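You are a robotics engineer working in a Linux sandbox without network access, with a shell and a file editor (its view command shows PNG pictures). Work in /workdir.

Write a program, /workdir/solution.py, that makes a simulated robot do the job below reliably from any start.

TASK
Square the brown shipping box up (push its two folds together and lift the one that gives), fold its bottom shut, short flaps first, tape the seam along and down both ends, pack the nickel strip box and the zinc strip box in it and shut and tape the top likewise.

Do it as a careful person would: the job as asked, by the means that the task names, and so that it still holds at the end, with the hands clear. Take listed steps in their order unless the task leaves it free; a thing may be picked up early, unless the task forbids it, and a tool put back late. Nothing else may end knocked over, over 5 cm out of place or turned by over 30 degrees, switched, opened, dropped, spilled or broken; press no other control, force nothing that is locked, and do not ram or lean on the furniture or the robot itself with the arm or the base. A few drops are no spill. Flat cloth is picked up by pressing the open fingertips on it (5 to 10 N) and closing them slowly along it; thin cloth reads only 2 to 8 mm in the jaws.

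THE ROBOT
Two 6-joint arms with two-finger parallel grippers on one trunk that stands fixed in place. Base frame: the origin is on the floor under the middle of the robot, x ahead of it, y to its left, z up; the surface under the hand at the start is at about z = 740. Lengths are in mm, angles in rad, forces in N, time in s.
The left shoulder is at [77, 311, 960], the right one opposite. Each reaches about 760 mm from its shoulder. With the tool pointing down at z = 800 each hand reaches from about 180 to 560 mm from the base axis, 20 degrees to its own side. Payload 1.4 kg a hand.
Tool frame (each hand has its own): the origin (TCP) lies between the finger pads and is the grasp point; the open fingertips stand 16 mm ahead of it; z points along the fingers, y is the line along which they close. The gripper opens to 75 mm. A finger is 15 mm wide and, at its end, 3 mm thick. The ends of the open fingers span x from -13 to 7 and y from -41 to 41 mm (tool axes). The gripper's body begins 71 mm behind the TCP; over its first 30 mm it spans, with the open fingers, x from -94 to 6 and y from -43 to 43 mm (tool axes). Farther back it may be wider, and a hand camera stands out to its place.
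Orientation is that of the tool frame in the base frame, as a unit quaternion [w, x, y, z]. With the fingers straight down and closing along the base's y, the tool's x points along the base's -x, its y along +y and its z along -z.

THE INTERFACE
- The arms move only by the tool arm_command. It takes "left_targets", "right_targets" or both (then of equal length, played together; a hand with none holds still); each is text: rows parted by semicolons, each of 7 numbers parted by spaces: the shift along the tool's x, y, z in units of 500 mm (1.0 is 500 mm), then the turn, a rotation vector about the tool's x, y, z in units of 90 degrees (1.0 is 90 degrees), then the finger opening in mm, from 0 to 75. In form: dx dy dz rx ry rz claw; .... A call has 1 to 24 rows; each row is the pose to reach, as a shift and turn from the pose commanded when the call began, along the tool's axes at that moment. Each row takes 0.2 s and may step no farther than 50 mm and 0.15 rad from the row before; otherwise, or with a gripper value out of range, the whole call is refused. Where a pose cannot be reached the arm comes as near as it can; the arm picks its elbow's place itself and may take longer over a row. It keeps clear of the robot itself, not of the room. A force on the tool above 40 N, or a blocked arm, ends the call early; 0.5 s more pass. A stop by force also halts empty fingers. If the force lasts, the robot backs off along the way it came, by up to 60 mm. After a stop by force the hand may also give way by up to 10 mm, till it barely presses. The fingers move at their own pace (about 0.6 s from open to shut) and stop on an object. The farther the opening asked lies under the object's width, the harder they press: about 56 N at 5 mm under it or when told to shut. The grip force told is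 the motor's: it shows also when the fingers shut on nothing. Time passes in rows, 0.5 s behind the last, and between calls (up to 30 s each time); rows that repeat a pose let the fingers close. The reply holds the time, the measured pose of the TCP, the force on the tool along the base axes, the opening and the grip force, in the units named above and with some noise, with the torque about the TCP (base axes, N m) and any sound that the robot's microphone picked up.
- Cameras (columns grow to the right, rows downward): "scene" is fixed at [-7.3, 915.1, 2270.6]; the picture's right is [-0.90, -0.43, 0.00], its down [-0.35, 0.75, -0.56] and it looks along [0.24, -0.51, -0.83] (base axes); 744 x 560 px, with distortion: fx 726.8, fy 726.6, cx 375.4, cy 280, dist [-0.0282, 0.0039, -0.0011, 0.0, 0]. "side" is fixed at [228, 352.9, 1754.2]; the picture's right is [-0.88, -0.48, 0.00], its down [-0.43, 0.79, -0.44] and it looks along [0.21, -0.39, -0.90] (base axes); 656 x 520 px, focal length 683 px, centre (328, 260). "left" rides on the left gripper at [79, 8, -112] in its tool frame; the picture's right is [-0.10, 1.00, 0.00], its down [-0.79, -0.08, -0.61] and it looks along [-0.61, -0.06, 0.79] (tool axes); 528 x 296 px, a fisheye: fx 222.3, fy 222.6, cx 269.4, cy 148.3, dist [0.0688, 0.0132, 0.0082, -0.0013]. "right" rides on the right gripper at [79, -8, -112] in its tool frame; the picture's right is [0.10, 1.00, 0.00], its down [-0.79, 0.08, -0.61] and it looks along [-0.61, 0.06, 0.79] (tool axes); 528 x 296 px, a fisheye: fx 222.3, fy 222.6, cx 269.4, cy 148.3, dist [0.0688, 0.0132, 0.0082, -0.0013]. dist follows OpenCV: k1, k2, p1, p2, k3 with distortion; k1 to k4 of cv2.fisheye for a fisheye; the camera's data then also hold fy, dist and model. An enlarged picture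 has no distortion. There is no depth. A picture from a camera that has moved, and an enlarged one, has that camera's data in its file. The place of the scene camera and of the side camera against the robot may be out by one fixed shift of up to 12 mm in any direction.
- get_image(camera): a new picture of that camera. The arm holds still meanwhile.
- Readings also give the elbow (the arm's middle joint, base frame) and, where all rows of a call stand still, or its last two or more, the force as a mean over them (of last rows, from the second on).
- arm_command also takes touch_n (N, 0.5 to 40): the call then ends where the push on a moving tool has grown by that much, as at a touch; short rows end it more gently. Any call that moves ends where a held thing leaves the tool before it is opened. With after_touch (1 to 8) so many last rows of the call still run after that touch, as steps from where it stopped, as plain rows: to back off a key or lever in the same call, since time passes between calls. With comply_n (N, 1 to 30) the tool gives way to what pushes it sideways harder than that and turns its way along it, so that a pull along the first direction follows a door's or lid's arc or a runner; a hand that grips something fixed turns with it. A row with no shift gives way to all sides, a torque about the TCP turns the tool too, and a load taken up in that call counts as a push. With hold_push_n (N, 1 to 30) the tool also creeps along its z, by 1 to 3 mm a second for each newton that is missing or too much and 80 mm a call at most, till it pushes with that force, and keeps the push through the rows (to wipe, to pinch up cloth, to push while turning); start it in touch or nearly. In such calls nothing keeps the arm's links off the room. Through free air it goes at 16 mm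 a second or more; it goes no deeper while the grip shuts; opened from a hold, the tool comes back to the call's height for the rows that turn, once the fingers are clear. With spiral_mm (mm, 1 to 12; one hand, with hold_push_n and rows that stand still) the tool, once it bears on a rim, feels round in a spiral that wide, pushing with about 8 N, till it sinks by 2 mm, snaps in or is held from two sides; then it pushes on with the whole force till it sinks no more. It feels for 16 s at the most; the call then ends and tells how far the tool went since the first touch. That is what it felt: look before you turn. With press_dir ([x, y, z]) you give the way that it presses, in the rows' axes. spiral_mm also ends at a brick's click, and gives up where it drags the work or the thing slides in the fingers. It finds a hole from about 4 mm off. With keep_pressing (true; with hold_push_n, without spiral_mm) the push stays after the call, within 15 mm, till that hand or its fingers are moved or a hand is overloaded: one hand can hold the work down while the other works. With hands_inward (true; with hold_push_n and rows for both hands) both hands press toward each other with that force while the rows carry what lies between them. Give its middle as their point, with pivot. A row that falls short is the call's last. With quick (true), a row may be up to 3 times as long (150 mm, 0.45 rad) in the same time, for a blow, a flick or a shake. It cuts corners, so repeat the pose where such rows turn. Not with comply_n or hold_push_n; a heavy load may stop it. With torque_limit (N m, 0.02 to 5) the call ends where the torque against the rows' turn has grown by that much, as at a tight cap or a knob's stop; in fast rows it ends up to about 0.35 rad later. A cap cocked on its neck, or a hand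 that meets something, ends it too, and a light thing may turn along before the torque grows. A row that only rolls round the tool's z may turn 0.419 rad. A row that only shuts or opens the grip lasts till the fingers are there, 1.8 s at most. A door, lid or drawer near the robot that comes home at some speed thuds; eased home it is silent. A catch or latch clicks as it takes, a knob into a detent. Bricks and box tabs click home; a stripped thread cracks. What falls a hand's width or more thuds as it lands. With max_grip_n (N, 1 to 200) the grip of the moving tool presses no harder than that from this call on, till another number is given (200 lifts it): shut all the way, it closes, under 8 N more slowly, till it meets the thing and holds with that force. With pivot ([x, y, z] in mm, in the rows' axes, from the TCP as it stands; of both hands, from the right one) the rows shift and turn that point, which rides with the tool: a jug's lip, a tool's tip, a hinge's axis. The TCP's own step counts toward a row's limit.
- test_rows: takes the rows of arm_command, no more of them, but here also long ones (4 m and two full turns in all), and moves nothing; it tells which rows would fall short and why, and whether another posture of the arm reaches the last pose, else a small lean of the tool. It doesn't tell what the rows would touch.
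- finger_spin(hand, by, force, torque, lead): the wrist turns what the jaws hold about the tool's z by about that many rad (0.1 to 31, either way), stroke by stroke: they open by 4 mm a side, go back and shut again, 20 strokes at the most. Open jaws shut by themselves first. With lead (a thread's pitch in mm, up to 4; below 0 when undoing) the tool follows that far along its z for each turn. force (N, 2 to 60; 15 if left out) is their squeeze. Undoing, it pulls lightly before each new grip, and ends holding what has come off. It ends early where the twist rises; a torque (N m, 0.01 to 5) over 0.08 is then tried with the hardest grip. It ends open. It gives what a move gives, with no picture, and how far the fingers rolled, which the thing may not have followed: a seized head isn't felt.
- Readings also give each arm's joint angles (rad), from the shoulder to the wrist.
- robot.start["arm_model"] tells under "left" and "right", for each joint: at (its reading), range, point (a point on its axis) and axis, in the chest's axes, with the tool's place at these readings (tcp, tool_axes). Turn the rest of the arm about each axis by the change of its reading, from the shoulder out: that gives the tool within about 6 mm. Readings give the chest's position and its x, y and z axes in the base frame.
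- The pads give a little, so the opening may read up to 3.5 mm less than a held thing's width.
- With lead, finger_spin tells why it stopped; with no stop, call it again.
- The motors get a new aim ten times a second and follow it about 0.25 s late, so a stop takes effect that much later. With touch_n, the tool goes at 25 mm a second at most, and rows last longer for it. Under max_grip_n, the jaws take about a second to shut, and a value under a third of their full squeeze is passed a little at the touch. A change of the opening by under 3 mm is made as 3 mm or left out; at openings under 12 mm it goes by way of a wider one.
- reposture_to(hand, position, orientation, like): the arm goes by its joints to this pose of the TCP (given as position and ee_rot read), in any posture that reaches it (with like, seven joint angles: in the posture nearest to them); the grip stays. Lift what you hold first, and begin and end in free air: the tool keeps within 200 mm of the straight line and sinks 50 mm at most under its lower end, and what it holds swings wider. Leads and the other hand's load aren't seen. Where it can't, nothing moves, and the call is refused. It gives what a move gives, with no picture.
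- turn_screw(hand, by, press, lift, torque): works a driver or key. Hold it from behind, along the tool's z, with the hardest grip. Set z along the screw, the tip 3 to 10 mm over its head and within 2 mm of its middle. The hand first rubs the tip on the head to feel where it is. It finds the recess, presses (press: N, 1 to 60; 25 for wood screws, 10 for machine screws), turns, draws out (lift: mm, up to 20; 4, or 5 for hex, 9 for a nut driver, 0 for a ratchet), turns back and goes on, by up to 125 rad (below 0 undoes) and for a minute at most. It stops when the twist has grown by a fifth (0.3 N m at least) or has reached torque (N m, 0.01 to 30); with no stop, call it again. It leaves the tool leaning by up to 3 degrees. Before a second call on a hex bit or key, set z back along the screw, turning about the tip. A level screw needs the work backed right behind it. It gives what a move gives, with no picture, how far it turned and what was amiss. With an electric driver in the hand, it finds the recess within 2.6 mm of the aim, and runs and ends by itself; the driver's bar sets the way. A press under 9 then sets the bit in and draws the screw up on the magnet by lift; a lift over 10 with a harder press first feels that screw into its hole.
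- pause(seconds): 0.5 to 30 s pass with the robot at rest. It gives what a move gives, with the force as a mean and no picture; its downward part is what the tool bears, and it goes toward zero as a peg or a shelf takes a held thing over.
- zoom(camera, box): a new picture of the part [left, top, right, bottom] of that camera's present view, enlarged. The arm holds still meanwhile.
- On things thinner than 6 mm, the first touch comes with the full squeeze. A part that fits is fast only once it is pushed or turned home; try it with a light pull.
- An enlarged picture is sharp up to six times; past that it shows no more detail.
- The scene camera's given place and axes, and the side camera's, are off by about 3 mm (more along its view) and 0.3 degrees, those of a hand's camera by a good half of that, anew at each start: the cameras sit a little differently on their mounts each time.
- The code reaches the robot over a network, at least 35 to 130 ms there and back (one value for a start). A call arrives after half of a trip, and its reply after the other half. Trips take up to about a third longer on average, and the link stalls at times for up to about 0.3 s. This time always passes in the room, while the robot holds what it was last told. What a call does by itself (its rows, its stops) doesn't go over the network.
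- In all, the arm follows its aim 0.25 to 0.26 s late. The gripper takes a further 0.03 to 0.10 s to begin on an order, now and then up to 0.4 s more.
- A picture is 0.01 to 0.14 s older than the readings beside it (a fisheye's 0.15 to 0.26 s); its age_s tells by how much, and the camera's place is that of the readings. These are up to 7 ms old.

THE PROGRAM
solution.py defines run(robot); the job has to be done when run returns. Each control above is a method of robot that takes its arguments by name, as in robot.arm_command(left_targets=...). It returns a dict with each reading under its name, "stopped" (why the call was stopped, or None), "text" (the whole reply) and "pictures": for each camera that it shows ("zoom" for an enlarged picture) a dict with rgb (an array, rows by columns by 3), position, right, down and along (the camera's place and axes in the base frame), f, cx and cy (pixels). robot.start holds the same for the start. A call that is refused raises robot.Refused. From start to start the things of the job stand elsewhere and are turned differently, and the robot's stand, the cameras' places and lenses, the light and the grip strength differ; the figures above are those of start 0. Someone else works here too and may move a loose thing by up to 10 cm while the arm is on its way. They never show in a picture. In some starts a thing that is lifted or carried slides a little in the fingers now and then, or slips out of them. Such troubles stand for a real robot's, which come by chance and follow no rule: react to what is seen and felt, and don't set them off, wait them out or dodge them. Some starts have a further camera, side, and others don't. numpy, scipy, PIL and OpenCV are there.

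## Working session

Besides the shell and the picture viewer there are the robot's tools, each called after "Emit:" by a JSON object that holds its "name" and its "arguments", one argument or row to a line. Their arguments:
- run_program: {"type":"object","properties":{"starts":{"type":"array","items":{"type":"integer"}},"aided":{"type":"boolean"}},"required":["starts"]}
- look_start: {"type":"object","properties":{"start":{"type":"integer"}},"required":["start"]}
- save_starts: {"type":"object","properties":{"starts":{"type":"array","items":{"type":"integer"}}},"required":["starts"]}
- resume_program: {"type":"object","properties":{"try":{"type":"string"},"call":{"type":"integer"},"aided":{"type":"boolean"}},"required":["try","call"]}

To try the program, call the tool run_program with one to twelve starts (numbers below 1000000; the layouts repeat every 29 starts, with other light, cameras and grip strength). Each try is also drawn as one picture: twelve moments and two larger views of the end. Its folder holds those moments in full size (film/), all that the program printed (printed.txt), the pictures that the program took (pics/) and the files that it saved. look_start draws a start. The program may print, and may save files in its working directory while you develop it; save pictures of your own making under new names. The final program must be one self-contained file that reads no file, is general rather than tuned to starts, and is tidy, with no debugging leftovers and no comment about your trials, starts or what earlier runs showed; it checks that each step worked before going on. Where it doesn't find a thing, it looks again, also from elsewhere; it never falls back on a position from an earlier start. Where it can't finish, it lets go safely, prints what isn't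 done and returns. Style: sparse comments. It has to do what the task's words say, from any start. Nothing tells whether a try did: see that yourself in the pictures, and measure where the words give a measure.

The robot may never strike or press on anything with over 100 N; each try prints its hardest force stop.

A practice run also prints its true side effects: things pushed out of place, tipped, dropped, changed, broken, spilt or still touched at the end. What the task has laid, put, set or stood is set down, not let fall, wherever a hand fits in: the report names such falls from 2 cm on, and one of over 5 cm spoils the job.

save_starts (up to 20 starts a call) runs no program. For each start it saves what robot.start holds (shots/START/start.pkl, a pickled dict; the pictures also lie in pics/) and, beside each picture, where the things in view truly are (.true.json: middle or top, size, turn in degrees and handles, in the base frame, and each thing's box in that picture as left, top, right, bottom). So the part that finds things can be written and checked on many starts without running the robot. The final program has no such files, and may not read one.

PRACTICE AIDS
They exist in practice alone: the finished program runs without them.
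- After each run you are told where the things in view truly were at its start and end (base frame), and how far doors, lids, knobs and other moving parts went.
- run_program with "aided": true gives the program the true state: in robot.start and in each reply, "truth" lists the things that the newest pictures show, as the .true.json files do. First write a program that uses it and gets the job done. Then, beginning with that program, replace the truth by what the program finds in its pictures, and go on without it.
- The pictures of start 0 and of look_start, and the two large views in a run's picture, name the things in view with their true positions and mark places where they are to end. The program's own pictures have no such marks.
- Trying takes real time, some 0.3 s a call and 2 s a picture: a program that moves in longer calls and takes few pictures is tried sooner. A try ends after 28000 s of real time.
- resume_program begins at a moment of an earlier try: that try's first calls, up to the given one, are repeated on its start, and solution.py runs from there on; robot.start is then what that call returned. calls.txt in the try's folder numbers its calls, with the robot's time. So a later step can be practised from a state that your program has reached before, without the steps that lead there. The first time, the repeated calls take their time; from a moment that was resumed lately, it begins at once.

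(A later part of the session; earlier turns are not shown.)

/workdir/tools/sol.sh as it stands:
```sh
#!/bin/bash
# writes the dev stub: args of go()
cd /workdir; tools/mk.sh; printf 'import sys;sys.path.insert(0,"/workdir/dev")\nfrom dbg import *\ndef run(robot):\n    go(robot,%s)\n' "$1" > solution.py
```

```bash
cd /workdir; cat src/j_job.py dev/dbg.py
```

```text
# ---------------------------------------------------------------- the job

SPRUNG = 78, 52  # the angles to which folded short and long flaps spring back


def apart(a, b):
    return norm(a[:2] - b[:2]), abs(wrap(a[2] - b[2], 180))


class Job(Handler):
    def __init__(self, robot):
        super().__init__(robot)
        self.taped, self.patched, self.packed, self.aimed, self.tried = set(), set(), False, None, Counter()

    def meet(self, goals):
        """Brings the hands to where a step on the box begins, and sees that the box is still there."""
        for arm, goal in goals.items():
            self.travel(arm, goal, hold=2)
        self.confirm_box(*self.both)

    def drag(self, x):
        """Slides and turns the flat box to its site under two fingertips."""
        site = self.sites["flat"]
        self.clear_table()
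        places = sweep(x[:3], vec(*site[:2], x[2] + np.clip(wrap(site[2] - x[2]), -100, 100)), (0, -70))

        def way(arm, slant, lean, pitch):
            spot = Rz(slant - (places[0][2] + places[-1][2]) / 2) @ Y * 100 * arm.side + (0, -70, 7)
            return [Goal(from_local(place, spot), Rx(-arm.side * lean) @ Ry(-pitch) @ DOWN, 0, -4 * Z) for place in places]

        def margins(arm, *option):
            return np.r_[self.margins(arm, way(arm, *option)[::3], ("arm", "table", "box")), 35 - abs(option[0]) / 4]

        slants = {slant: {arm: best_of(product([slant], (15, 30), (0, 15, 30)), lambda o: margins(arm, *o)) for arm in self.both}
                  for slant in (0, 20, -20)}
        choice = best_of(slants.values(), lambda options: [margins(arm, *options[arm]) for arm in self.both])
        ways = {arm: way(arm, *choice[arm]) for arm in self.both}
        self.log("drag", list(choice.values()), [margins(arm, *choice[arm]).min() for arm in self.both])
        self.meet({arm: goals[0].but(60 * Z, force=0 * Z) for arm, goals in ways.items()})
        self.expect(lies(places[-1]), lies(places[-1], 15))
        self.move({arm: [goals[0].but(force=0 * Z), goals[0]] for arm, goals in ways.items()}, step=15, hold=2)
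        self.move(ways, step=12, hold=2)
        self.firm_up(*self.both)
        self.log("dragged", *[arm.lag() for arm in self.both], *[arm.goal.force for arm in self.both])
        self.move({arm: [arm.goal.but(force=0 * Z), arm.goal.but(60 * Z, force=0 * Z)] for arm in self.both})

    def open_box(self, x):
        """Pushes the two folds together, lifts the one that gives, and takes the wall past upright to spring back square."""
        left, right = self.both

        def go(a=None, b=None, **options):
            self.move({arm: framed(x, goals) for arm, goals in ((left, a), (right, b)) if goals}, **options)

        def check(most):
            lags = [Rz(-x[2]) @ arm.lag() for arm in self.both]
            self.log("  lags", *lags)
            if lags[0][1] < -most or lags[0][2] > 10 or lags[1][1] > most or lags[1][2] < -most:
                raise Trouble("a fingertip has slipped off its fold")
            if lags[1][1] < -48:
                go(b=[lifter(-225, 70), lifter(-235, 33), lifter(-240, 8), lifter(-255, 8)], step=10)
                raise Trouble("the fold does not give")

        self.sites["flat"], shear = x[:3], x[3]
        self.clear_table()
        start = lifter(-251, 3, 0) if shear < 7 else rising_wall(shear).but(vec(0, -22, -6), force=0 * Z)
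        self.meet({left: framed(x, backstop(50)), right: framed(x, start.but(47 * Z))})
        self.expect(*(lies(x, angle) for angle in (90, FLAT, 18, 40, 65)))
        go(backstop(3, 0, 2), start.but(force=-2 * Z * (shear < 7)), step=15, hold=2)
        if shear < 7:
            floor = to_local(x, right.point(start.at))[2]
            go(b=[lifter(-249, floor + 5, 0), lifter(-216, floor + 4, 0)], step=5)
            fold = to_local(x, right.point(start.at))[1]
            x, shear = np.r_[from_local(x, (fold + 235) * Y)[:2], x[2]], 13
            self.log("fold", floor, fold, to_local(x, left.point(left.goal.at)))
            go(b=lifter(-241, 16, 0))
            self.grip(right, 7)
            go(b=lifter(-237, 5, force=(0, 0, -2)), step=5, hold=2)
            stop = to_local(x, left.goal.p)[1] - 111
            go(backstop(3, 6, 4).but(stop * Y), lifter(-235, 5, force=(0, 8, -2)))
            check(16)
            go(backstop(3, 8, 5).but(stop * Y), lifter(-235, 33, force=(0, 8, 0)), step=5, hold=2)
            check(18)
            go(backstop(3, 24, 5).but(stop * Y), lifter(-235, 33, force=(0, 24, -2.4)), hold=3)
            check(24)
        stop = to_local(x, left.goal.p)[1] - 111
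        for angles in np.array_split(np.linspace(shear, 90, 24)[1:], 5):
            go([backstop(3, max(wall_push(a), 3), 5).but(stop * Y) for a in angles], [rising_wall(a) for a in angles], step=10, hold=0)
            check(45)
        go([backstop(3).but(stop * Y), backstop(38).but(30 * Y), backstop(133).but(130 * Y)])
        go(b=on_fold(90, 4), hold=2)
        go(b=[on_fold(a, 4) if a < 112 else on_fold(a, 0, 132) for a in range(95, 141, 5)], hold=3)
        self.wait(5)
        go(b=[*(on_fold(a) for a in range(135, 109, -5)), on_fold(100, 0, 160), on_fold(90, 0, 190)])

    def trim_square(self, x):
        """Rocks the box by its upper fold until it stands square."""
        goal = 90 + np.clip((90 - x[3]) * 1.2, -25, 25)
        self.meet({self.right: framed(x, on_fold(x[3], 0, 175))})
        self.expect(lies(x, 90), lies(x, x[3]))
        self.move({self.right: framed(x, [on_fold(x[3], 0, 150), on_fold(x[3], 4)])}, step=8, hold=2)
        self.move({self.right: framed(x, [on_fold(a, 4) for a in np.linspace(x[3], goal, 6)])}, step=8, hold=4)
        self.move({self.right: framed(x, [on_fold((goal + 90) / 2, 0, 150), on_fold(90, 0, 190)])}, step=8)

    def stand_up(self, x):
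        arm, site = self.right, self.sites["bottom flaps"]
        self.meet({arm: framed(x, HOOKING[0])})
        self.expect(stands("bottom", site), lies(x, 90))
        self.move({arm: framed(x, HOOKING[1:3])}, step=15)
        self.move({arm: framed(x, HOOKING[3:])}, step=10)
        self.grip(arm, 0)
        self.check_grip(arm, "box")
        *carry, down, away = raising(x[:3], crosswise(site))
        self.move({arm: carry}, step=20)
        self.move({arm: down}, step=5, hold=2)
        self.grip(arm, 40)
        self.move({arm: away})

    def aim_for(self, site, x):
        """The site, moved against the miss of the last try at it."""
        if self.aimed is not None and np.less(apart(x, self.aimed), (15, 5)).all():
            site = site[:3] + np.r_[self.aimed[:2] - x[:2], wrap(self.aimed[2] - x[2], 180)] * 0.6
        self.aimed = site[:3]
        return self.aimed

    def shift_box(self, site, x):
        """Takes the standing box by a long flap and turns it to a site."""
        def way(option):
            arm, side, facing_, turn, pitch = option
            grip = Goal((0, 72 * side, 25), Rz(facing_) @ Ry(-pitch) @ DOWN, 50, at=(0, 0, 0))
            return [framed(place, grip, RIM[self.up]) for place in sweep(x[:3], vec(site[0], site[1], turn))]

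        def margins(option):
            goals = way(option)
            return [self.margins(option[0], goals[::2] + [goals[0].but(70 * Z), goals[-1].but(70 * Z)], MOVABLE),
                    60 - abs(option[3] - x[2]) / 4 - abs(option[4]) / 2]

        site = self.aim_for(site, x)
        nearest = x[2] + wrap(site[2] - x[2], 180)
        turns = {nearest, nearest - 180 * np.sign(nearest - x[2])} if abs(nearest - x[2]) > 60 else {nearest}
        option = best_of(product(self.both, (-1, 1), (0, 180), turns, (0, 15, 30, -12)), margins)
        self.log("shift", option[0].name, option[1:], np.min(margins(option)[0]))
        arm, goals = option[0], way(option)
        self.meet({arm: goals[0].but(70 * Z)})
        self.expect((self.up, np.r_[site[:2], option[3], x[3:]]), (self.up, x))
        self.move({arm: goals[0]}, step=20, hold=2)
        self.grip(arm, 0)
        self.check_grip(arm, "box")
        self.move({arm: [goal.but(10 * Z, gap=0) for goal in goals] + [goals[-1].but(-Z, gap=0)]}, step=15, hold=2)
        self.grip(arm, 40)
        self.move({arm: arm.goal.but(70 * Z)})

    def press_flaps(self, x, frame, on, poses, **options):
        """Leads a fingertip of each hand through poses on its flap, pressing only from where that flap stands."""
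        def way(arm):
            least = flap_angle(x, Rz(frame[2]) @ Y * arm.side) - 10
            return [on(arm.side, radius, angle, force * (angle > least), *rest) for radius, angle, force, *rest in poses]

        self.move({arm: framed(frame, way(arm), RIM[self.up]) for arm in self.both}, **options)

    def fold_short(self, x):
        """Bends both short flaps far in, so that they spring back no farther than to nearly shut."""
        frame = crosswise(x)
        go = partial(self.press_flaps, x, frame, on_short)
        self.meet({arm: framed(frame, on_short(arm.side, 95, -35), RIM[self.up]) for arm in self.both})
        self.expect(*((self.up, np.r_[x[:5], a, x[6], b]) for a, b in product((SPRUNG[0], 0), repeat=2)))
        go([(66, -25, 0), (62, -10, 0)], step=15)
        go([(60, 0, 0), (60, 15, 2), (60, 30, 3), (60, 45, 3.5), (60, 60, 4)], step=8)
        go([(56, 75, 4, 30), (56, 90, 4, 30), (52, 105, 5, 22), (52, 123, 5, 22), (52, 140, 5, 22)], step=8)
        self.log("short", *[to_local(frame, arm.point(), RIM[self.up]) for arm in self.both])
        self.wait(60)
        go([(52, angle, 0, 25) for angle in (120, 100, 80, 60, 30)] + [(100, 0, 0, 25)], step=15)

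    def expect_shut(self, x):
        self.expect(*(stands(self.up, x, SPRUNG[0], angle) for angle in (90, SPRUNG[1], 20)))

    def fold_long(self, x):
        """Shuts the long flaps and leaves the left fingertip holding both."""
        left, right = self.both
        frame, height, start = lengthwise(x), RIM[self.up], max(min(x[4], x[6]), 0)
        go = partial(self.press_flaps, x, frame, on_long)

        def tips():
            return vec(*(to_local(frame, arm.point(), height)[1] for arm in self.both))

        self.meet({arm: framed(frame, on_long(arm.side, 95, min(start, 60) - 35), height) for arm in self.both})
        self.expect_shut(x)
        go([(68, start - 25, 0), (64, start - 10, 0)], step=15)
        if start < 20:
            go([(62, 0, 0), (62, 15, 5), (62, 22, 7)], step=6, hold=3)
            self.log("long", tips())
            if np.ptp(tips()) > 104:  # the long flaps have met the short ones, which give way slowly
                go([(60, 20, 12)], step=6, hold=3)
                for i in range(60):
                    if np.ptp(tips()) < 90:
                        break
                    self.wait(4)
                self.log("waited", i * 4, tips())
        go([pose for pose in ((60, 35, 7), (58, 45, 7), (55, 60, 6), (52, 75, 6)) if pose[1] > start] + [(50, 90, 7)], step=6)
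        self.wait(30 if start < 20 else 3)
        self.log("shut", *[to_local(frame, arm.point(), height) for arm in self.both])
        if max(arm.point()[2] for arm in self.both) > height + 15:
            raise Trouble("the long flaps do not go down")
        x = np.r_[from_local(frame, tips().mean() * Y)[:2], frame[2]]
        self.move({left: framed(x, [on_long(1, 54, 70), on_long(1, 54, 45), holding(-70, 10, 62), holding(-70, -9, 52)], height)}, step=15)
        self.move({left: framed(x, [holding(-70, -9, 30), holding(-70, -9, 10, 4), holding(-70, -9, 0, 9)], height)}, step=8, hold=2)
        self.move({left: left.goal.but(force=-HOLD * Z), right: [right.goal.but(force=0 * Z), framed(x, on_long(-1, 70, 45), height)]}, step=15)
        self.note_box(*stands(self.up, x, 90, 90))
        self.log("held", to_local(x, left.point(), height))

    def seal(self, x):
        left, right = self.both
        lean, push = self.sites[self.up][3:]
        self.fold_long(x)
        self.attempt(self.take_gun, lean, arms=[right])
        taper = Taper(self)
        try:
            whole = taper.run(push * (self.up == "top"))
        except Trouble:
            taper.give_up()
            raise
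        finally:
            self.expect_shut(self.places["box"])
        self.log("whole", whole)
        if whole or self.up in self.patched:
            self.taped.add(self.up)
        self.patched.add(self.up)
        self.move({left: [left.goal.but(force=0 * Z), left.goal.but(50 * Z, force=0 * Z)]})
        self.put_down(right, self.places["gun"])

    def carry_box(self, x, start, way, state):
        """Takes the box between two fingertips on its long walls, and leads them through places and heights."""
        x, half, bias = lengthwise(x), 73, np.zeros(3)

        def goals(place, z, out=0, squeeze=9):
            return {arm: framed(place, pinching(arm.side, -8, 0, half + out, squeeze), z).but(bias * arm.side) for arm in self.both}

        def span():
            return norm(self.left.point(self.left.goal.at) - self.right.point(self.right.goal.at))

        self.meet(goals(x, start + 110, 45, 0))
        self.expect(state, *self.expected)
        self.move(goals(x, start, 25, 0), step=20)
        self.move(goals(x, start, 5, 0), step=10)
        self.move(goals(x, start, -5, 0), step=4)
        self.move(goals(x, start, -5), hold=2)
        half = span() / 2
        x = np.r_[x[:2] + np.mean([arm.lag() @ Rz(x[2])[:, 1] for arm in self.both]) * Rz(x[2])[:2, 1], x[2]]
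        self.log("pinch", half, x)
        way = np.array([(*x, start), *way])
        for a, b in zip(way, way[1:]):
            for *place, z in np.linspace(a, b, pieces(norm((b - a) * (1, 1, 2, 1)) / 16) + 1)[1:]:
                self.move(goals(place, z), step=8, turn=0.07, hold=0)
                uneven, across = (self.left.lag() - self.right.lag()) / 2 + bias, Rz(place[2])[:, 1]
                bias = np.clip(bias - 0.6 * (uneven - across * (uneven @ across)), -25, 25)
                if span() < 2 * half - 15:
                    raise Trouble("the box has slipped from the fingers")
            self.log("swing", b, span() - 2 * half, bias)
        self.move(goals(place, z, 0, 0), step=5)
        self.move(goals(place, z, 25, 0), step=5)
        self.move(goals(place, z + 130, 50, 0))

    def slide_box(self, site, x):
        """Slides a box that has no upright flap to be taken by."""
        site, height = self.aim_for(site, x), min(RIM[self.up] - 40, 820)
        turned = x[2] + wrap(site[2] - x[2], 180)
        self.carry_box(x, height, [(*site, height)], (self.up, np.r_[site[:2], turned, x[3:]]))

    def turn_over(self, x):
        """Lifts the box low on its walls, so that it swings over, and sets it down."""
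        site, below = self.sites["landing"], 84
        start, radius, over, middle = RIM["bottom"] + 2 - below, np.hypot(110, below), site - (52, 0, 0), (x[0], *site[1:])
        way = [(*middle, start), (*middle, 935), (*over, 935), (*over, TABLE + radius * cos(20))]
        way += [(*(over + radius * (sin(a) - sin(20)) * X), TABLE - 2 + radius * cos(a)) for a in (35, 45, 52.6)]
        self.carry_box(x, start, way, stands("top", site))

    def pack(self, x):
        """Sets the next strip box down across the box's floor."""
        def way(turn):
            goal = framed(place, on_strip(turn, 0, OFF_CENTRE), TABLE + 2 * CARD).but(gap=0)
            return [self.eased(arm, goal.but(lift * Z)) for lift in range(175, 50, -20)] + [goal]

        def margins(goals):
            return [self.margins(arm, goals[::3] + goals[-1:], ("table", *MOVABLE)), 40 + 100 * (goals[0].R[2, 2] ** 2 - 1)]

        arm, x = self.left, lengthwise(x)
        inside = self.contents(x)
        missing = [name for name in STRIPS if name not in inside]
        self.packed = not missing
        if self.packed:
            return
        name, along = missing[0], -33 if sum(inside.values()) > 0 else 33
        place = np.r_[from_local(x, along * X)[:2], x[2]]
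        *goals, goal = best_of(map(way, (90, -90)), margins)
        self.log("pack", name, margins(goals + [goal]), goal.R[:, 0])
        self.find_loose(name)
        if not self.within_reach(name):
            self.stow(name, self.obstacles["box"])
            self.find_loose(name)
        self.take_strip(name, self.places[name], along=OFF_CENTRE)
        self.meet({arm: goals[0]})
        self.check_grip(arm, name)
        self.firm_up(arm)
        self.move({arm: [g.but(force=arm.goal.force) for g in goals]}, step=15)
        self.set_down(arm, goal, gap=60)
        self.move({arm: [g.but(gap=60) for g in goals[::-1]]}, step=15)

    def at_site(self, x, name, margins):
        """Whether the work meant for the named site can be done where the box is."""
        site = self.sites[name]
        here = np.r_[x[:2], x[2] if self.up == "side" else site[2] + wrap(x[2] - site[2], 180), site[3:]]
        self.log("site", name, site, worst(margins(here)), worst(margins(site)))
        self.tried[name] += 1
        return worst(margins(here)) > min(worst(margins(site)) - 4, 14) - 3 * max(self.tried[name] - 2, 0) ** 2 and apart(here, site)[0] < 45

    def next_step(self, x):
        """What is to be done next, going by how the box stands."""
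        up = self.up
        if up == "side":
            if x[3] < 25 and not self.at_site(x, "flat", lambda x: self.squaring_margins(np.r_[x, self.sites["bottom flaps"][:2]])):
                return self.drag,
            return (self.open_box if x[3] < 70 else self.trim_square if abs(x[3] - 90) > 2.5 else self.stand_up),
        if up in self.taped and min(x[4], x[6]) > 64:
            return (self.turn_over,) if up == "bottom" else None
        self.taped.discard(up)
        if up == "top" and not self.packed:
            return self.pack,
        step, name, margins, mover = self.seal, up, self.sealing_margins, self.shift_box
        if max(x[4], x[6]) > 25:
            mover = self.slide_box
        elif min(x[5], x[7]) < 55:
            step, name, margins = self.fold_short, up + " flaps", self.short_flap_margins
        if not self.at_site(x, name, partial(margins, end=up)):
            return mover, self.sites[name]
        self.tried[name] = 0
        return step,

    def work(self):
        troubles = 0
        while troubles < 12:
            try:
                x = self.find_box()
                step = self.next_step(x)
                if step is None:
                    return
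                key = step[0].__name__, self.up
                self.tried[key] += 1
                if self.tried[key] > (5 if step[0] == self.seal else 10):
                    break
                self.log("STEP", step[0].__name__, self.up)
                step[0](*step[1:], x)
            except Trouble as trouble:
                troubles += 1
                self.log("TROUBLE", trouble)
                self.attempt(self.recover)
        raise Trouble("a step keeps failing")

    def unfinished(self):
        steps = {"squaring the box up": self.up != "side", "shutting and taping the bottom": "bottom" in self.taped,
                 "packing the strip boxes": self.packed, "shutting and taping the top": "top" in self.taped}
        return [step for step, done in steps.items() if not done] or ["putting the gun back"]


def run(robot):
    job = Job(robot)
    try:
        job.attempt(job.survey)
        job.plan_sites()
        job.work()
        job.attempt(job.return_gun)
        job.park()
        print("The box is packed and taped.")
    except (Trouble, robot.Refused) as trouble:
        print("Not done: %s (%s)." % (", ".join(job.unfinished()), trouble))
        job.let_go()
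import sys,os,pickle,glob,json,time
sys.path.insert(0,'/workdir/dev')
from prog import *
import prog
np.set_printoptions(precision=2,suppress=True,linewidth=170)
def ii(v): return '('+','.join('%.0f'%a for a in np.ravel(v))+')'
def ff(v): return '('+','.join('%.1f'%a for a in np.ravel(v))+')'
def rgbof(v):
    g=1/np.maximum(np.exp(v.chroma).max(2),1)*v.light
    return np.clip(np.dstack([np.exp(v.chroma[...,1])*g,g,np.exp(v.chroma[...,0])*g])*1.25,0,255).astype(np.uint8)
def draw(v,blocks=None,colour='card',s=1,text=''):
    im=rgbof(v);im[~v.clear]=im[~v.clear]//2+np.uint8([50,0,0]);im=cv2.resize(im,None,fx=s,fy=s,interpolation=cv2.INTER_CUBIC)
    if blocks is not None:
        _,_,px,n=v.outline(blocks,9);o,sh=edge_offsets(v.depth(colour),px,n,3)
        for p,e,k in zip(px,o,sh): cv2.circle(im,tuple(np.int32(np.clip((p+.5)*s-.5,-1e4,1e4)*8)),8,(0,255,0) if abs(e)<2 else (0,0,255) if k else (255,255,0),-1,cv2.LINE_AA,3)
    cv2.putText(im,text,(4,14),0,.5,(0,255,255));return im
def sheet(ims,cols=3,path='/workdir/view/b.png',w=528,h=296):
    ims=[cv2.resize(i,(int(i.shape[1]*h/i.shape[0]),h),interpolation=cv2.INTER_AREA) for i in ims];ims=[np.pad(i[:,:w],((0,0),(0,max(0,w-i.shape[1])),(0,0))) for i in ims]
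    ims+=[ims[0]*0]*(-len(ims)%cols);cv2.imwrite(path,np.vstack([np.hstack(ims[i:i+cols]) for i in range(0,len(ims),cols)]))
def things(s):
    T={}
    for f in glob.glob('/workdir/shots/%d/pics/*.true.json'%s): T.update({t['name'].replace('brown shipping ',''):t for t in json.load(open(f))['things']})
    return T
DRY=bool(os.environ.get('DRY'))
def quiet():
    if not DRY: sys.stdout=open('log.txt','w',buffering=1)
def armstr(a):
    return '%s%s e%s g%.0f'%(a.name[0].upper(),ii(a.point(a.goal.at)),ii(a.lag()),a.gap)
def fmt(a):
    if isinstance(a,(float,np.floating)): return '%.2f'%a if abs(a)<3 else '%.1f'%a
    if isinstance(a,np.ndarray): return ff(a)
    if isinstance(a,(list,tuple)): return '['+' '.join(map(fmt,a))+']'
    return str(a)
Base=getattr(prog,'Job',Watcher)
class Dev(Base):
    n=0;verbose=False
    def __init__(s,robot):
        s.truth={};s.took(robot.start);super().__init__(robot)
    def took(s,r):
        for t in r.get('truth',[]): s.truth[t['name'].replace('brown shipping ','')]=t
    def call(s,control,**k):
        s.n+=1;r=super().call(control,**k);s.took(r)
        if control=='arm_command' and not DRY:
            with open('dev.txt','a') as f:
                for a,part in s.rows.items():
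                    n=k[a.name+'_targets'].count(';')+1
                    if r['stopped']: n=min(n,int(re.findall(r'row (\d+)',r['stopped'])[0]))
                    p,R,_=part[n-1];p1,R1=a.chain.pose(a.joints);d=norm(p-p1)
                    if d>35 or r['stopped']: print(s.n,a.name,'%.0f %.1f'%(d,deg(norm(rotvec(R@R1.T)))),ii(p-p1),ff(deg(a.chain.solve(p,R)[0]-a.joints)),ii(deg(a.joints)),'step %.0f'%norm(p-a.sent[0]),n,'STOP' if r['stopped'] and a.name in r['stopped'] else '',file=f)
        if control=='get_image': s.pics={**getattr(s,'pics',{}),**r['pictures']}
        if r.get('heard') not in(None,'','rip') or r.get('stopped'): print(s.n,'**',r.get('heard') or '',r.get('stopped') or '')
        for k_,v in r.items():
            if 'reach' in k_:
                a=s.left if k_.startswith('left') else s.right;Q=[a.chain.solve(p,R)[0]+a.error[:6] for p,R,_ in s.rows.get(a,[])[-4:]]
                print(s.n,'** reach',a.name,str(v)[:100],[(ii(deg(q)),int(a.fold(q)),int(distance(a.body(q,22),np.array(s.obstacles['shelf'])).min())) for q in Q[-2:]])
        return r
    def send(s,rows):
        s.rows=rows;super().send(rows);s.rows={}
    def log(s,*a): print(s.n,*map(fmt,a))
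    def move(s,paths,**k):
        for a,p in paths.items():
            for g in([p] if isinstance(p,Goal) else p):
                sl=a.solve(g)[1]
                if sl<-1: print('  ! slack %.0f'%sl,a.name,ii(g.p),ii(deg(a.solve(g)[0])));break
        super().move(paths,**k)
        if s.verbose: print(s.n,*[armstr(a) for a in paths])
    def save(s,name):
        if DRY: return
        d={k:v for k,v in s.__dict__.items() if k not in('robot','pics','rows')};pickle.dump(d,open('ck_%s.pkl'%name,'wb'));print('CK',name)
def restore(robot,run,name):
    j=Dev.__new__(Dev);j.__dict__=pickle.load(open(glob.glob('/workdir/runs/%s*/ck_%s.pkl'%(run,name))[0],'rb'));j.robot=robot
    j.__dict__.setdefault('aimed',None);j.__dict__.setdefault('tried',Counter())
    if DRY: robot.attach(j)
    return j
def tbox(s):
    T=s.truth;g=lambda n:('%.0f'%T['box '+n]['now']) if 'box '+n in T and 'now' in T['box '+n] else '-'
    b=T.get('box',{})
    return 'T front%s yaw %s tilt %s shear %s B %s T %s'%(ii(b.get('centre',[])),b.get('yaw'),b.get('tilt'),g('left wall'),'/'.join(g(k+' bottom flap') for k in('left','right','front','back')),'/'.join(g(k+' top flap') for k in('left','right','front','back')))
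class Stop(Exception): pass
def _fb(s):
    if s.n>getattr(s,'n0',-1): s.save('%d'%s.n)
    try: return Base.find_box(s)
    finally: print('    ',tbox(s))
def _fit(s,up,x,views):
    f=Base.fit_box(s,up,x,views)
    if not DRY and f.score>getattr(s,'bestfit',{}).get(s.n,0):
        s.bestfit={s.n:f.score};sheet([draw(v,f.blocks,text='%d %.2f'%(s.n,f.score)) for v in views],3,'fit_%04d.jpg'%s.n)
    return f
def _ns(s,x):
    st=Base.next_step(s,x)
    if st and UNTIL and (st[0].__name__+' '+s.up).startswith(UNTIL[0]): raise Stop
    return st
UNTIL=[]
Dev.find_box=_fb;Dev.fit_box=_fit;Dev.next_step=_ns
def trueroller(s):
    from scipy.optimize import least_squares
    g=s.truth['red tape gun'];C=vec(*g['centre']);H=vec(*g['handles'][0])-C;G0=s.right.pose()[1]@s.right.grip.R.T
    def res(w):
        G=rot(w)@G0;y=rad(g['yaw'])
        return np.r_[G@vec(-94,-17,0)-H,100*(G[2,2]-cos(g['tilt'])),100*(G[1,0]*np.cos(y)-G[0,0]*np.sin(y)),2*w]
    w=least_squares(res,np.zeros(3)).x;G=rot(w)@G0
    return C+G@vec(141.5,-50.5,0),G,deg(G0.T@w)
def trueclosed(s):
    t=s.truth['box'];u=Rz(t['yaw'])@X;v=np.cross(Z,u);c=vec(*t['centre'])
    k=np.sign(v@(vec(*s.truth['box back wall']['centre'])-c));c=c+72*k*v;return vec(c[0],c[1],wrap(t['yaw'],180))

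def go(robot,run=None,ck=None,until=None):
    quiet();j=restore(robot,run,ck) if run else Dev(robot);UNTIL[:]=[until] if until else [];j.n0=j.n
    try:
        if not run: j.attempt(j.survey);j.plan_sites();print({k:ii(v) for k,v in j.sites.items()})
        j.work();j.attempt(j.return_gun);j.park();print('DONE',tbox(j));ends(j)
    except Stop: print('STOPPED')
    except Trouble as e: print('FAILED',e,tbox(j));j.save('fail');j.let_go()
    except Exception:
        import traceback;print('FAILED CRASH',traceback.format_exc()[-900:]);j.save('fail')
    return j
def _probe(s,height):
    if 'box' not in s.truth: return ''
    P,G,w=trueroller(s);b=trueclosed(s);x=s.places['box'];t=to_local(b,P,height);r=to_local(x,s.right.point(roller_in(s.right.grip)),height)-getattr(s,'offset',0);r0=to_local(x,s.right.point(roller_in(s.grasp)),height)
    return 'true%s err%s raw%s box%s seen %.1f %s sight %.1f %d'%(ii(t),ii(r-t),ii(r0-t),ii(b-x[:3]),s.seen[0],ii(s.seen[1][[0,2,4,5]]),*s.sight[:2])
Dev.probe=_probe
def _trace(s,i,way,y,press,pull,height,rip):
    s.tr=(s.tr if i%6 else [])+['%.0f/%.0f'%(way,y)]
    if i%6==5: print(s.n,*s.tr,'P%d/%.1f'%(press,pull),s.probe(height))
Dev.trace=_trace
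def _wg(s,*a,**k):
    try: Base.watch_grip(s,*a,**k)
    except Trouble:
        if 'red tape gun' in s.truth and holds(s.right,'gun'): print('  grip',s.seen[0],ff(s.seen[1]),'true roller err',ii(s.right.point(roller_in(s.grasp))-trueroller(s)[0]),ii(s.right.point(roller_in(s.right.grip))-trueroller(s)[0]))
        raise
Dev.watch_grip=_wg
def _wb(s):
    Base.watch_box(s)
    try:
        pics={k:{**p,'rgb':cv2.imencode('.png',p['rgb'])[1]} for k,p in s.pics.items() if k in('right','scene')}
        d={k:v for k,v in s.__dict__.items() if k not in('robot','pics','rows')};pickle.dump((d,pics),open('w_%04d.pkl'%s.n,'wb'))
    except Exception as e: print('dump',e)
#Dev.watch_box=_wb

def ends(j):
    x=lengthwise(j.places['box']);ims=[]
    for arm,tgt,offs in ((j.left,(-103,0,-45),[(-120,60,170),(-120,120,150),(-140,160,120)]),(j.left,(103,0,-45),[(60,190,150),(80,160,190),(50,200,110)]),(j.right,(0,0,0),[(-60,120,260)])):
        try:
            t=from_local(x,vec(*tgt),RIM['top']);v=j.gaze(arm,t,[Rz(x[2]*arm.side)@vec(*o) for o in offs]);im=rgbof(v)
            if tgt[0]:
                k=np.sign(tgt[0]);src=v.project(np.array([from_local(x,vec(103.5*k,-k*y,z),TABLE) for z in range(110,-15,-1) for y in range(-80,80)])).reshape(125,160,2).astype(np.float32)
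                im=cv2.resize(cv2.remap(im,src[...,0],src[...,1],cv2.INTER_LINEAR),None,fx=1.3,fy=1.3)
            else:
                src=v.project(np.array([from_local(x,vec(a,y,0),RIM['top']) for y in range(80,-80,-1) for a in range(-115,115)])).reshape(160,230,2).astype(np.float32)
                im=cv2.remap(im,src[...,0],src[...,1],cv2.INTER_LINEAR)
            ims.append(im[:160]);j.park(arm)
        except Trouble as e: print('ends',e)
    cv2.imwrite('ends.png',np.hstack(ims))
```

```bash
cd /workdir; mkdir -p old/c14; cp src/*.py old/c14/; cat src/f_moves.py src/g_plan.py src/i_tape.py; tools/sol.sh ""
```

```text
# ---------------------------------------------------------------- the hands' ways, each in the frame of its work

def from_local(x, p, height=TABLE):
    return Rz(x[2]) @ p + (x[0], x[1], height)


def to_local(x, p, height=TABLE):
    return Rz(-x[2]) @ (p - (x[0], x[1], height))


def framed(x, goals, height=TABLE):
    """Goals given about the place x = (x, y, turn), in the base frame."""
    if not isinstance(goals, Goal):
        return [framed(x, goal, height) for goal in goals]
    return goals.but(p=from_local(x, goals.p, height), R=Rz(x[2]) @ goals.R, force=Rz(x[2]) @ goals.force)


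def backstop(z=3, push=0, press=0):
    return Goal((0, 111, z), Rx(-35) @ DOWN, 0, (0, -push, -press), (0, -2.5, 16))


def lifter(y, z, gap=7, force=(0, 0, 0)):
    return Goal((0, y, z), Rx(38) @ DOWN, gap, force, (0, gap / 2 + 2.5, 16))


def wall_push(shear):
    """The push that bends the folds, so that lifting one does not tip the box."""
    return min(18, 2.9 / sin(shear)) * np.clip((50 - shear) / 30, 0, 1)


def rising_wall(shear):
    """The lifting fingers on the wall that rises, a little under its fold."""
    under, slope = np.clip((shear - 20) * 0.4, 0, 18), max(shear, 69)
    p = 135 * vec(-cos(shear), sin(shear)) - under * vec(-cos(slope), sin(slope)) - min(3, under / 3) * vec(sin(shear), cos(shear))
    return lifter(p[0] - 100, p[1] + 2, force=wall_push(shear) * Y)


def on_fold(shear, press=0, radius=135):
    return lifter(-100 - radius * cos(shear), 2 + radius * sin(shear), force=-press * Z)


def flap_fingers(dip):
    return aim(vec(cos(dip), 0, -sin(dip)), -Y)


def hook(tilt, dip, depth, gap, shift=(0, 0, 0)):
    """The lower finger under the upper long flap of the lying box, as that tilts about its far end."""
    p = vec(115.5, -15, 0) + Ry(tilt) @ vec(-231, 0, 143) + shift
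    return Goal(p, flap_fingers(dip), gap, at=(0, gap / 2, 16 - depth))


HOOKING = [hook(0, 60, 0, 75, (-20, 0, 70)), hook(0, 55, 15, 75, (-15, 0, 0)), hook(0, 40, 48, 75, (-4, 0, -3)),
           *(hook(tilt, 40 - tilt, 50, gap) for tilt, gap in ((5, 60), (10, 45), (15, 28), (20, 12)))]


def raising(start, end):
    """From the hooked box at `start` until it stands at `end`, whose x lies along the short walls."""
    first = vec(*(start[:2] + Rz(start[2])[:2, 0] * 31), start[2])
    goals = []
    for tilt, lift in [(20, 12), *((tilt, 15) for tilt in range(30, 91, 10)), (90, -1)]:
        p = Ry(tilt) @ vec(-115.5, -15, 71.5) + Z * (lift + 73 * cos(tilt) + 115.5 * sin(tilt))
        goals.append(framed(first + (end - first) * (tilt - 20) / 70, Goal(p, flap_fingers(tilt), 0, at=(0, 0, -34))))
    return goals + [goals[-1].but(65 * Z, gap=40, R=Rz(30) @ Ry(-14) @ Rz(-30) @ goals[-1].R)]


def on_flap(side, half, radius, angle, lean, force=0, back=0, pitch=0):
    """A fingertip on the flap that is hinged `half` to that side, folded in by `angle`."""
    out = Y * side
    along, normal = Z * cos(angle) - out * sin(angle), out * cos(angle) + Z * sin(angle)
    R = Rx(-side * lean) @ Ry(-pitch) @ DOWN
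    return Goal(out * half - X * back + along * radius + normal * 3, R, 0, -force * normal, (0, 0, 14))


def on_short(side, radius, angle, force=0, lean=35):
    return on_flap(side, 102, radius, angle, lean, force, back=35).but(-4 * Z)


def on_long(side, radius, angle, force=0):
    return on_flap(side, 72, radius, angle, 45, force, pitch=10)


def holding(x, y, z, press=0):
    """The left fingertip on the shut flaps, leaning far out of the gun's way."""
    return Goal((x, y, z + 2), Rx(-55) @ DOWN, 0, -press * Z, (0, -2.5, 15))


def pinching(side, x, z, half, squeeze=0):
    return Goal((x, side * half, z), Rx(-side * 45) @ Ry(-10) @ DOWN, 0, -side * squeeze * Y, (0, -side * 2.5, 15))


def on_strip(turn, pitch=0, along=0, roll=0):
    return framed((0, 0, turn), Goal((along, 0, 31), Rx(roll) @ Ry(-pitch) @ DOWN, 75, at=(0, 0, 0)), 0)


def on_handle(lean):
    return Goal(ROLLER + (-195, 33.5, -6), Ry(-lean) @ DOWN, 75, at=(0, 0, 0))


HALF_RUN, BEND = 99.0, 17.0
CORNER = HALF_RUN + np.pi / 2 * BEND
TAIL = CORNER + 42


def track(way):
    """The roller's middle, the normal into the box and the tangent, `way` from mid-seam towards -x."""
    turn = np.sign(way) * np.clip((abs(way) - HALF_RUN) / BEND, 0, np.pi / 2)
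    normal, tangent = vec(np.sin(turn), 0, -np.cos(turn)), vec(-np.cos(turn), 0, -np.sin(turn))
    beyond = np.sign(way) * max(abs(way) - CORNER, 0)
    return vec(-np.clip(way, -HALF_RUN, HALF_RUN), 0, -3) - BEND * normal + beyond * tangent, normal, tangent


def way_of(p):
    along, up = abs(p[0]) - HALF_RUN, p[2] + 3
    if along <= 0 and up > -4:
        return -p[0]
    return -np.sign(p[0]) * (CORNER - up if up <= 0 else HALF_RUN + BEND * np.arctan2(along, up))


def gun_turn(slope):
    """The gun's axes with its handle raised by `slope` from the way it goes."""
    return np.c_[vec(cos(slope), 0, -sin(slope)), vec(sin(slope), 0, cos(slope)), -Y]


def taping(grip, way, out=0, steer=0, slope=None):
    """The hand that holds the gun by `grip`, with the roller on its track or `out` from it."""
    p, normal, _ = track(way)
    slope = slope or np.interp(way, [-CORNER - 45, -CORNER, -90, 0, 95], [79, 73, 68, 54, 40])
    return Goal(p - out * normal, rot(-normal * rad(steer)) @ gun_turn(slope) @ grip.R, 0, at=roller_in(grip))


def roller_in(grip):
    return grip.R.T @ (ROLLER - grip.p)


def slid(grip, x):
    """The grip after the held thing has shifted by x[:3] and turned by x[3:] degrees about it."""
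    R = rot(-rad(x[3:]))
    return grip.but(p=grip.p - R @ x[:3], R=R @ grip.R)


def carried(blocks, grip, p, R):
    return placed(blocks, R @ grip.R.T, p - R @ grip.R.T @ grip.p)


def in_hand(blocks, grip):
    return (corners(blocks) - grip.tcp) @ grip.R


# ---------------------------------------------------------------- choosing where to work

MOVABLE = ("arm", "box", *STRIPS)


def lengthwise(x):
    """The same place, with x along the long walls and away from the robot."""
    return vec(x[0], x[1], wrap(x[2], 180))


def crosswise(x):
    """The same place, with x along the short walls and away from the robot."""
    return vec(x[0], x[1], wrap(x[2] - 90, 180))


def sweep(start, end, pivot=(0, 0), count=6):
    """Places from one to another, turning about a pivot; the shift is done before the turn is."""
    a, b = (x[:2] + Rz(x[2])[:2, :2] @ pivot for x in (start, end))
    turns = np.linspace(start[2], end[2], count + 1)
    return [vec(*(a + (b - a) * min(1, 1.5 * i / count) - Rz(turn)[:2, :2] @ pivot), turn) for i, turn in enumerate(turns)]


class Planner(Watcher):
    def room(self, blocks, ignore=MOVABLE):
        others = [b for name, b in self.obstacles.items() if name not in ("table", *ignore)]
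        return distance(corners(blocks), np.vstack(others)).min()

    def support(self, x, half):
        """How far a rectangle at this place keeps inside the table's edges."""
        points = corners(on_table([block((0, 0, 0), (*half, 0))], x))[:, :2]
        return np.r_[points.min(0) - self.bounds[0], self.bounds[1] - points.max(0)].min()

    def short_flap_margins(self, x, end):
        frame, poses = crosswise(x), ((95, -35), (60, 30), (52, 130, 0, 22))
        return [self.room(box_shape(*stands(end, x))) - 15, self.support(x, (102, 72)) + 5,
                *(self.margins(arm, framed(frame, [on_short(arm.side, *p) for p in poses], RIM[end]), MOVABLE) for arm in self.both)]

    def squaring_margins(self, x):
        flat, end = x[:3], vec(x[3], x[4], x[2])
        return [self.room(box_shape("side", flat)) - 10, self.support(flat, (70, 130)), 45 - abs(x[2]), 90 - norm(end - flat) / 2,
                self.support(flat + (0, 200, 0), (1, 1)) + 30,
                self.margins(self.left, framed(flat, [backstop(3), backstop(50)]), ("table", *MOVABLE)),
                self.margins(self.right, framed(flat, [lifter(-251, 3), on_fold(90), on_fold(138)]), ("table", *MOVABLE)),
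                self.margins(self.right, framed(flat, HOOKING[:3]) + raising(flat, end)[::3], MOVABLE),
                *self.short_flap_margins(end + (0, 0, 90), "bottom")]

    def sealing_margins(self, x, end):
        """x: the box's place, the hand's lean on the gun, and how far the box is pushed out for the near wall."""
        grip, out = on_handle(x[3]), np.r_[from_local(x, x[4] * X * (end == "top"))[:2], x[2]]
        far = [taping(grip, -TAIL, 8), taping(grip, -CORNER, 15)]
        near = [taping(grip, -95, 13), taping(grip, CORNER + 10, 8), *(taping(grip, way, 0, steer) for way in (90, TAIL) for steer in (-2, 2))]
        margins = [self.support(x, (102, 72)) + (5 if end == "bottom" else 35), 45 - abs(x[3] - 20) * 1.3, 40 - abs(x[4] - 30) / 3,
                   self.room(box_shape(*stands(end, out, 90, 90))) - 3,
                   self.margins(self.right, framed(x, far, RIM[end]) + framed(out, near, RIM[end]), ("table", "gun", *MOVABLE), in_hand(GUN, grip)),
                   self.margins(self.left, framed(x, [holding(-70, -9, 50), holding(-80, -9, 0), holding(0, 50, 0)], RIM[end]), MOVABLE)]
        for arm in self.both:
            goals = [on_long(arm.side, 95, -35), on_long(arm.side, 50, 90)]
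            goals += [pinching(arm.side, -8, z, 80) for z in (-82, 35)] if end == "bottom" else []
            margins.append(self.margins(arm, framed(x, goals, RIM[end]), MOVABLE))
        return margins

    def gun_margins(self, x, lean):
        goal = framed(x, on_handle(lean))
        goals = [goal.but(shift) for shift in (0, -35 * goal.R[:, 2], -75 * goal.R[:, 2], 60 * Z, 120 * Z)]
        return self.margins(self.right, goals, ("table", "gun", *MOVABLE))

    def plan_sites(self):
        near = max(self.bounds[0, 0] + 95, 365)
        x = optimum([(near, y, 0, near - 15, y / 2 - 50) for y in range(-180, 121, 30)], (15, 20, 8, 15, 20), self.squaring_margins)
        self.sites = {"flat": x[:3], "bottom flaps": vec(x[3], x[4], x[2] + 90)}
        self.sites["top flaps"] = optimum([(near - 15, y, 90) for y in range(-120, 81, 40)], (15, 20, 8),
                                          lambda x: self.short_flap_margins(x, "top") + [60 - abs(x[2] - 90) * 2])
        far = min(self.leaflet[0] - 170, 415)
        for end in RIM:
            options = [(far, y, turn, 26 - turn / 2, 45) for y, turn in ((-180, 0), (-140, 0), (-140, 10), (-90, 15), (0, 20), (60, 23))]
            self.sites[end] = optimum(options, (-15, 20, 6, 6, 15), partial(self.sealing_margins, end=end))
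        self.sites["landing"] = vec(max(self.bounds[0, 0] + 125, 385), self.sites["bottom"][1] / 2, 0)

    def work_area(self):
        """Everything that the box and the hands near the table will pass over."""
        flat = self.sites["flat"]
        area = [on_table([block((0, -70, 0), (116, 172, 60))], x) for x in sweep(self.places["box"][:3], flat, (0, -70))]
        area.append(on_table([block((45, 150, 0), (60, 50, 60))], flat))
        return np.vstack(area + [on_table(disc((0, 0, 0), 130, 60), x) for x in map(self.sites.get, ("bottom flaps", "bottom", "landing"))])


# ---------------------------------------------------------------- taping

PRESS, HOLD = 7.5, 13  # on the gun's roller, and on the flaps beside it


class Taper:
    """One pass of the gun: up the far wall, along the seam and down the near wall."""

    def __init__(self, job):
        self.job, self.height = job, RIM[job.up]
        self.offset, self.side, self.touching = np.zeros(3), 0, False

    def roller(self):
        arm = self.job.right
        return to_local(self.job.places["box"], arm.point(roller_in(arm.grip)), self.height) - self.offset

    def at(self, way, out=0, press=0, **options):
        return taping(self.job.right.grip, way, out, **options).but(force=press * track(way)[1])

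    def on_box(self, goal):
        def freedom(goal):
            q, slack = self.job.right.solve(goal)
            return min(3.5 * slack, self.job.right.fold(q), 28)

        turned = [goal.but(self.offset + self.side * Y, R=goal.R @ Ry(-angle)) for angle in np.arange(0, 7, 0.25)]
        return max(framed(self.job.places["box"], turned, self.height), key=freedom)

    def go(self, *goals, **options):
        """Moves the gun, while the left fingertip holds the box against its push."""
        left, right = self.job.both
        goals = [self.on_box(goal) for goal in goals]
        self.job.move({right: goals, left: [left.goal.but(force=-goal.force * (0.6, 0.6, 0) - HOLD * Z) for goal in goals]}, **options)

    def look(self, closely=True):
        """Follows the gun in the jaws, the box on the table and the hand's place over the box."""
        job, arm = self.job, self.job.right
        job.watch_grip(closely)
        job.watch_box()
        x, wrist = job.places["box"], arm.point(vec(-44, 0, -150))
        box = placed(box_shape(job.up, x), np.eye(3), -wrist)
        fit = Fit(lambda d: placed(box, rot(rad(d[3:])), wrist + d[:3]), np.zeros(6), (6, 6, 6, 1.5, 1.5, 1.5),
                  [job.look_near(arm)], "card", reaches=(16, 12, 8, 6, 4, 3, 3), spacing=5)
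        if fit.score > 0.7 and fit.matched > 35:
            self.offset = Rz(-x[2]) @ (fit.x[:3] + cross(rad(fit.x[3:]), arm.point(roller_in(arm.grip)) - wrist))
        job.sight = fit.score, fit.matched, self.offset
        job.offset = self.offset

    def push_out(self, length):
        """Moves the box away under the left fingertip, to give the right arm room at the near wall."""
        job, (left, right) = self.job, self.job.both
        along, start = Rz(job.places["box"][2]) @ X, job.places["box"][:2].copy()
        for _ in range(8):
            step = min(length - (job.places["box"][:2] - start) @ along[:2], 20)
            if step < 6:
                break
            before = left.point()
            job.move({left: left.goal.but(step * along, force=5 * along - HOLD * Z), right: self.on_box(self.at(-99, 13).but(step * X))}, step=5)
            job.places["box"][:2] += (left.point() - before)[:2]
            self.look(closely=False)
            job.log("pushed", job.places["box"][:3], left.lag(), job.probe(self.height))
        job.move({left: left.goal.but(force=-HOLD * Z)})

    def land(self, way):
        self.look()
        aimed, self.touching = way, True
        for out, press in ((9, 0), (7, 0), (0, 2), (0, 4.5), (0, PRESS)):
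            self.go(self.at(aimed, out, press), step=10)
            aimed += 0.6 * np.clip(way - way_of(self.roller()), -10, 10)
            self.side -= 0.7 * self.roller()[1] * (press == 0)
        self.job.log("land", way, self.roller(), self.side, self.job.probe(self.height), self.job.sounds[-8:])

    def roll(self, stop):
        """Rolls on in short steps, pressing and steering; tells whether tape was heard to come off the roll."""
        job, arm = self.job, self.job.right
        on, normal, tangent = track(stop)
        pull, steer, rips = 0.8, 0, job.sounds.count("rip")
        for i in range(100):
            if i % 6 == 5 or abs(self.roller()[1]) > 8:
                self.look(closely=False)
            self.offset = self.offset + 0.6 * normal * ((self.roller() - on) @ normal)
            p = self.roller()
            way = stop + (p - on) @ tangent
            if abs(self.offset @ normal) > 27 or abs(p[1]) > 20:
                raise Trouble("the roller has left the seam")
            if way >= stop or pull > 3 and way > CORNER + 22:
                job.log("rolled", i, job.sounds.count("rip") - rips, way, job.probe(self.height))
                self.go(self.at(way, 2), hold=0)
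                return job.sounds.count("rip") > rips
            self.side, steer = np.clip(self.side - 0.2 * p[1], -10, 10), 0.7 * steer + 0.3 * np.clip(0.7 * p[1], -4, 4)
            here, ahead = (self.at(w, steer=steer).but(force=PRESS * normal + pull * tangent) for w in (way, way + 4))
            arm.goal = self.on_box(here)
            arm.q = arm.solve(arm.goal)[0]
            self.go(ahead, hold=0)
            moved = (self.roller() - p) @ tangent
            pull = np.clip(pull + np.clip((4 - moved) * (0.1 if moved < 4 else 0.2), -2, 0.4), -0.5, 5)
            job.trace(i, way, p[1], job.sounds.count("rip"), pull, self.height, True)
        raise Trouble("the roller does not move on")

    def cut(self, way, slope=40):
        """Tips the gun onto its blade; tells whether the tape was heard to part."""
        self.job.sounds = ""
        for slope in np.arange(slope, slope + 30, 4):
            self.go(self.at(way, 0, 4, slope=slope))
            if "snap" in self.job.sounds:
                self.job.log("cut", slope)
                return True
        return False

    def run(self, push):
        """Tells whether the tape went all the way in one piece."""
        job, at, go, last = self.job, self.at, self.go, TAIL
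        job.travel(job.right, self.on_box(at(-CORNER, 25).but(40 * Z)), hold=2)
        self.look()
        go(at(-CORNER, 15), at(-last, 11), step=12, hold=2)
        job.sounds = ""
        self.land(-last)
        if not self.roll(-CORNER - 16) and "rip" not in job.sounds:
            raise Trouble("the tape does not stick to the box")
        job.sounds = ""
        go(*(at(way, 13) for way in (-CORNER, -112, -99)), step=10)
        self.push_out(push)
        go(at(-88, 13), hold=2)
        self.land(-88)
        aside = [holding(-70, -9, 0), holding(-70, 0, 25), holding(-50, 50, 25), holding(0, 50, 15), holding(0, 50, 0, HOLD)]
        job.move({job.left: framed(job.places["box"], aside, self.height)}, step=15)
        if not self.roll(82):
            raise Trouble("no tape comes off the roll")
        go(*(at(way, 9) for way in (90, 99, 112, CORNER, CORNER + 15)), step=10, hold=2)
        self.land(CORNER + 15)
        whole = "snap" not in job.sounds
        whole &= self.roll(last)
        self.cut(last)
        self.touching = False
        go(at(last, 12, slope=52), at(CORNER, 15, slope=55), at(CORNER, 0, slope=55).but(70 * Z), step=12)
        return whole

    def give_up(self):
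        """Takes the gun off the box from where it is."""
        arm = self.job.right
        if holds(arm, "gun") and self.touching:
            normal = Rz(self.job.places["box"][2]) @ track(way_of(self.roller()))[1]
            arm.resync()
            self.job.move({arm: [arm.goal.but(-15 * normal), arm.goal.but(-15 * normal + 70 * Z)]}, step=12)
```

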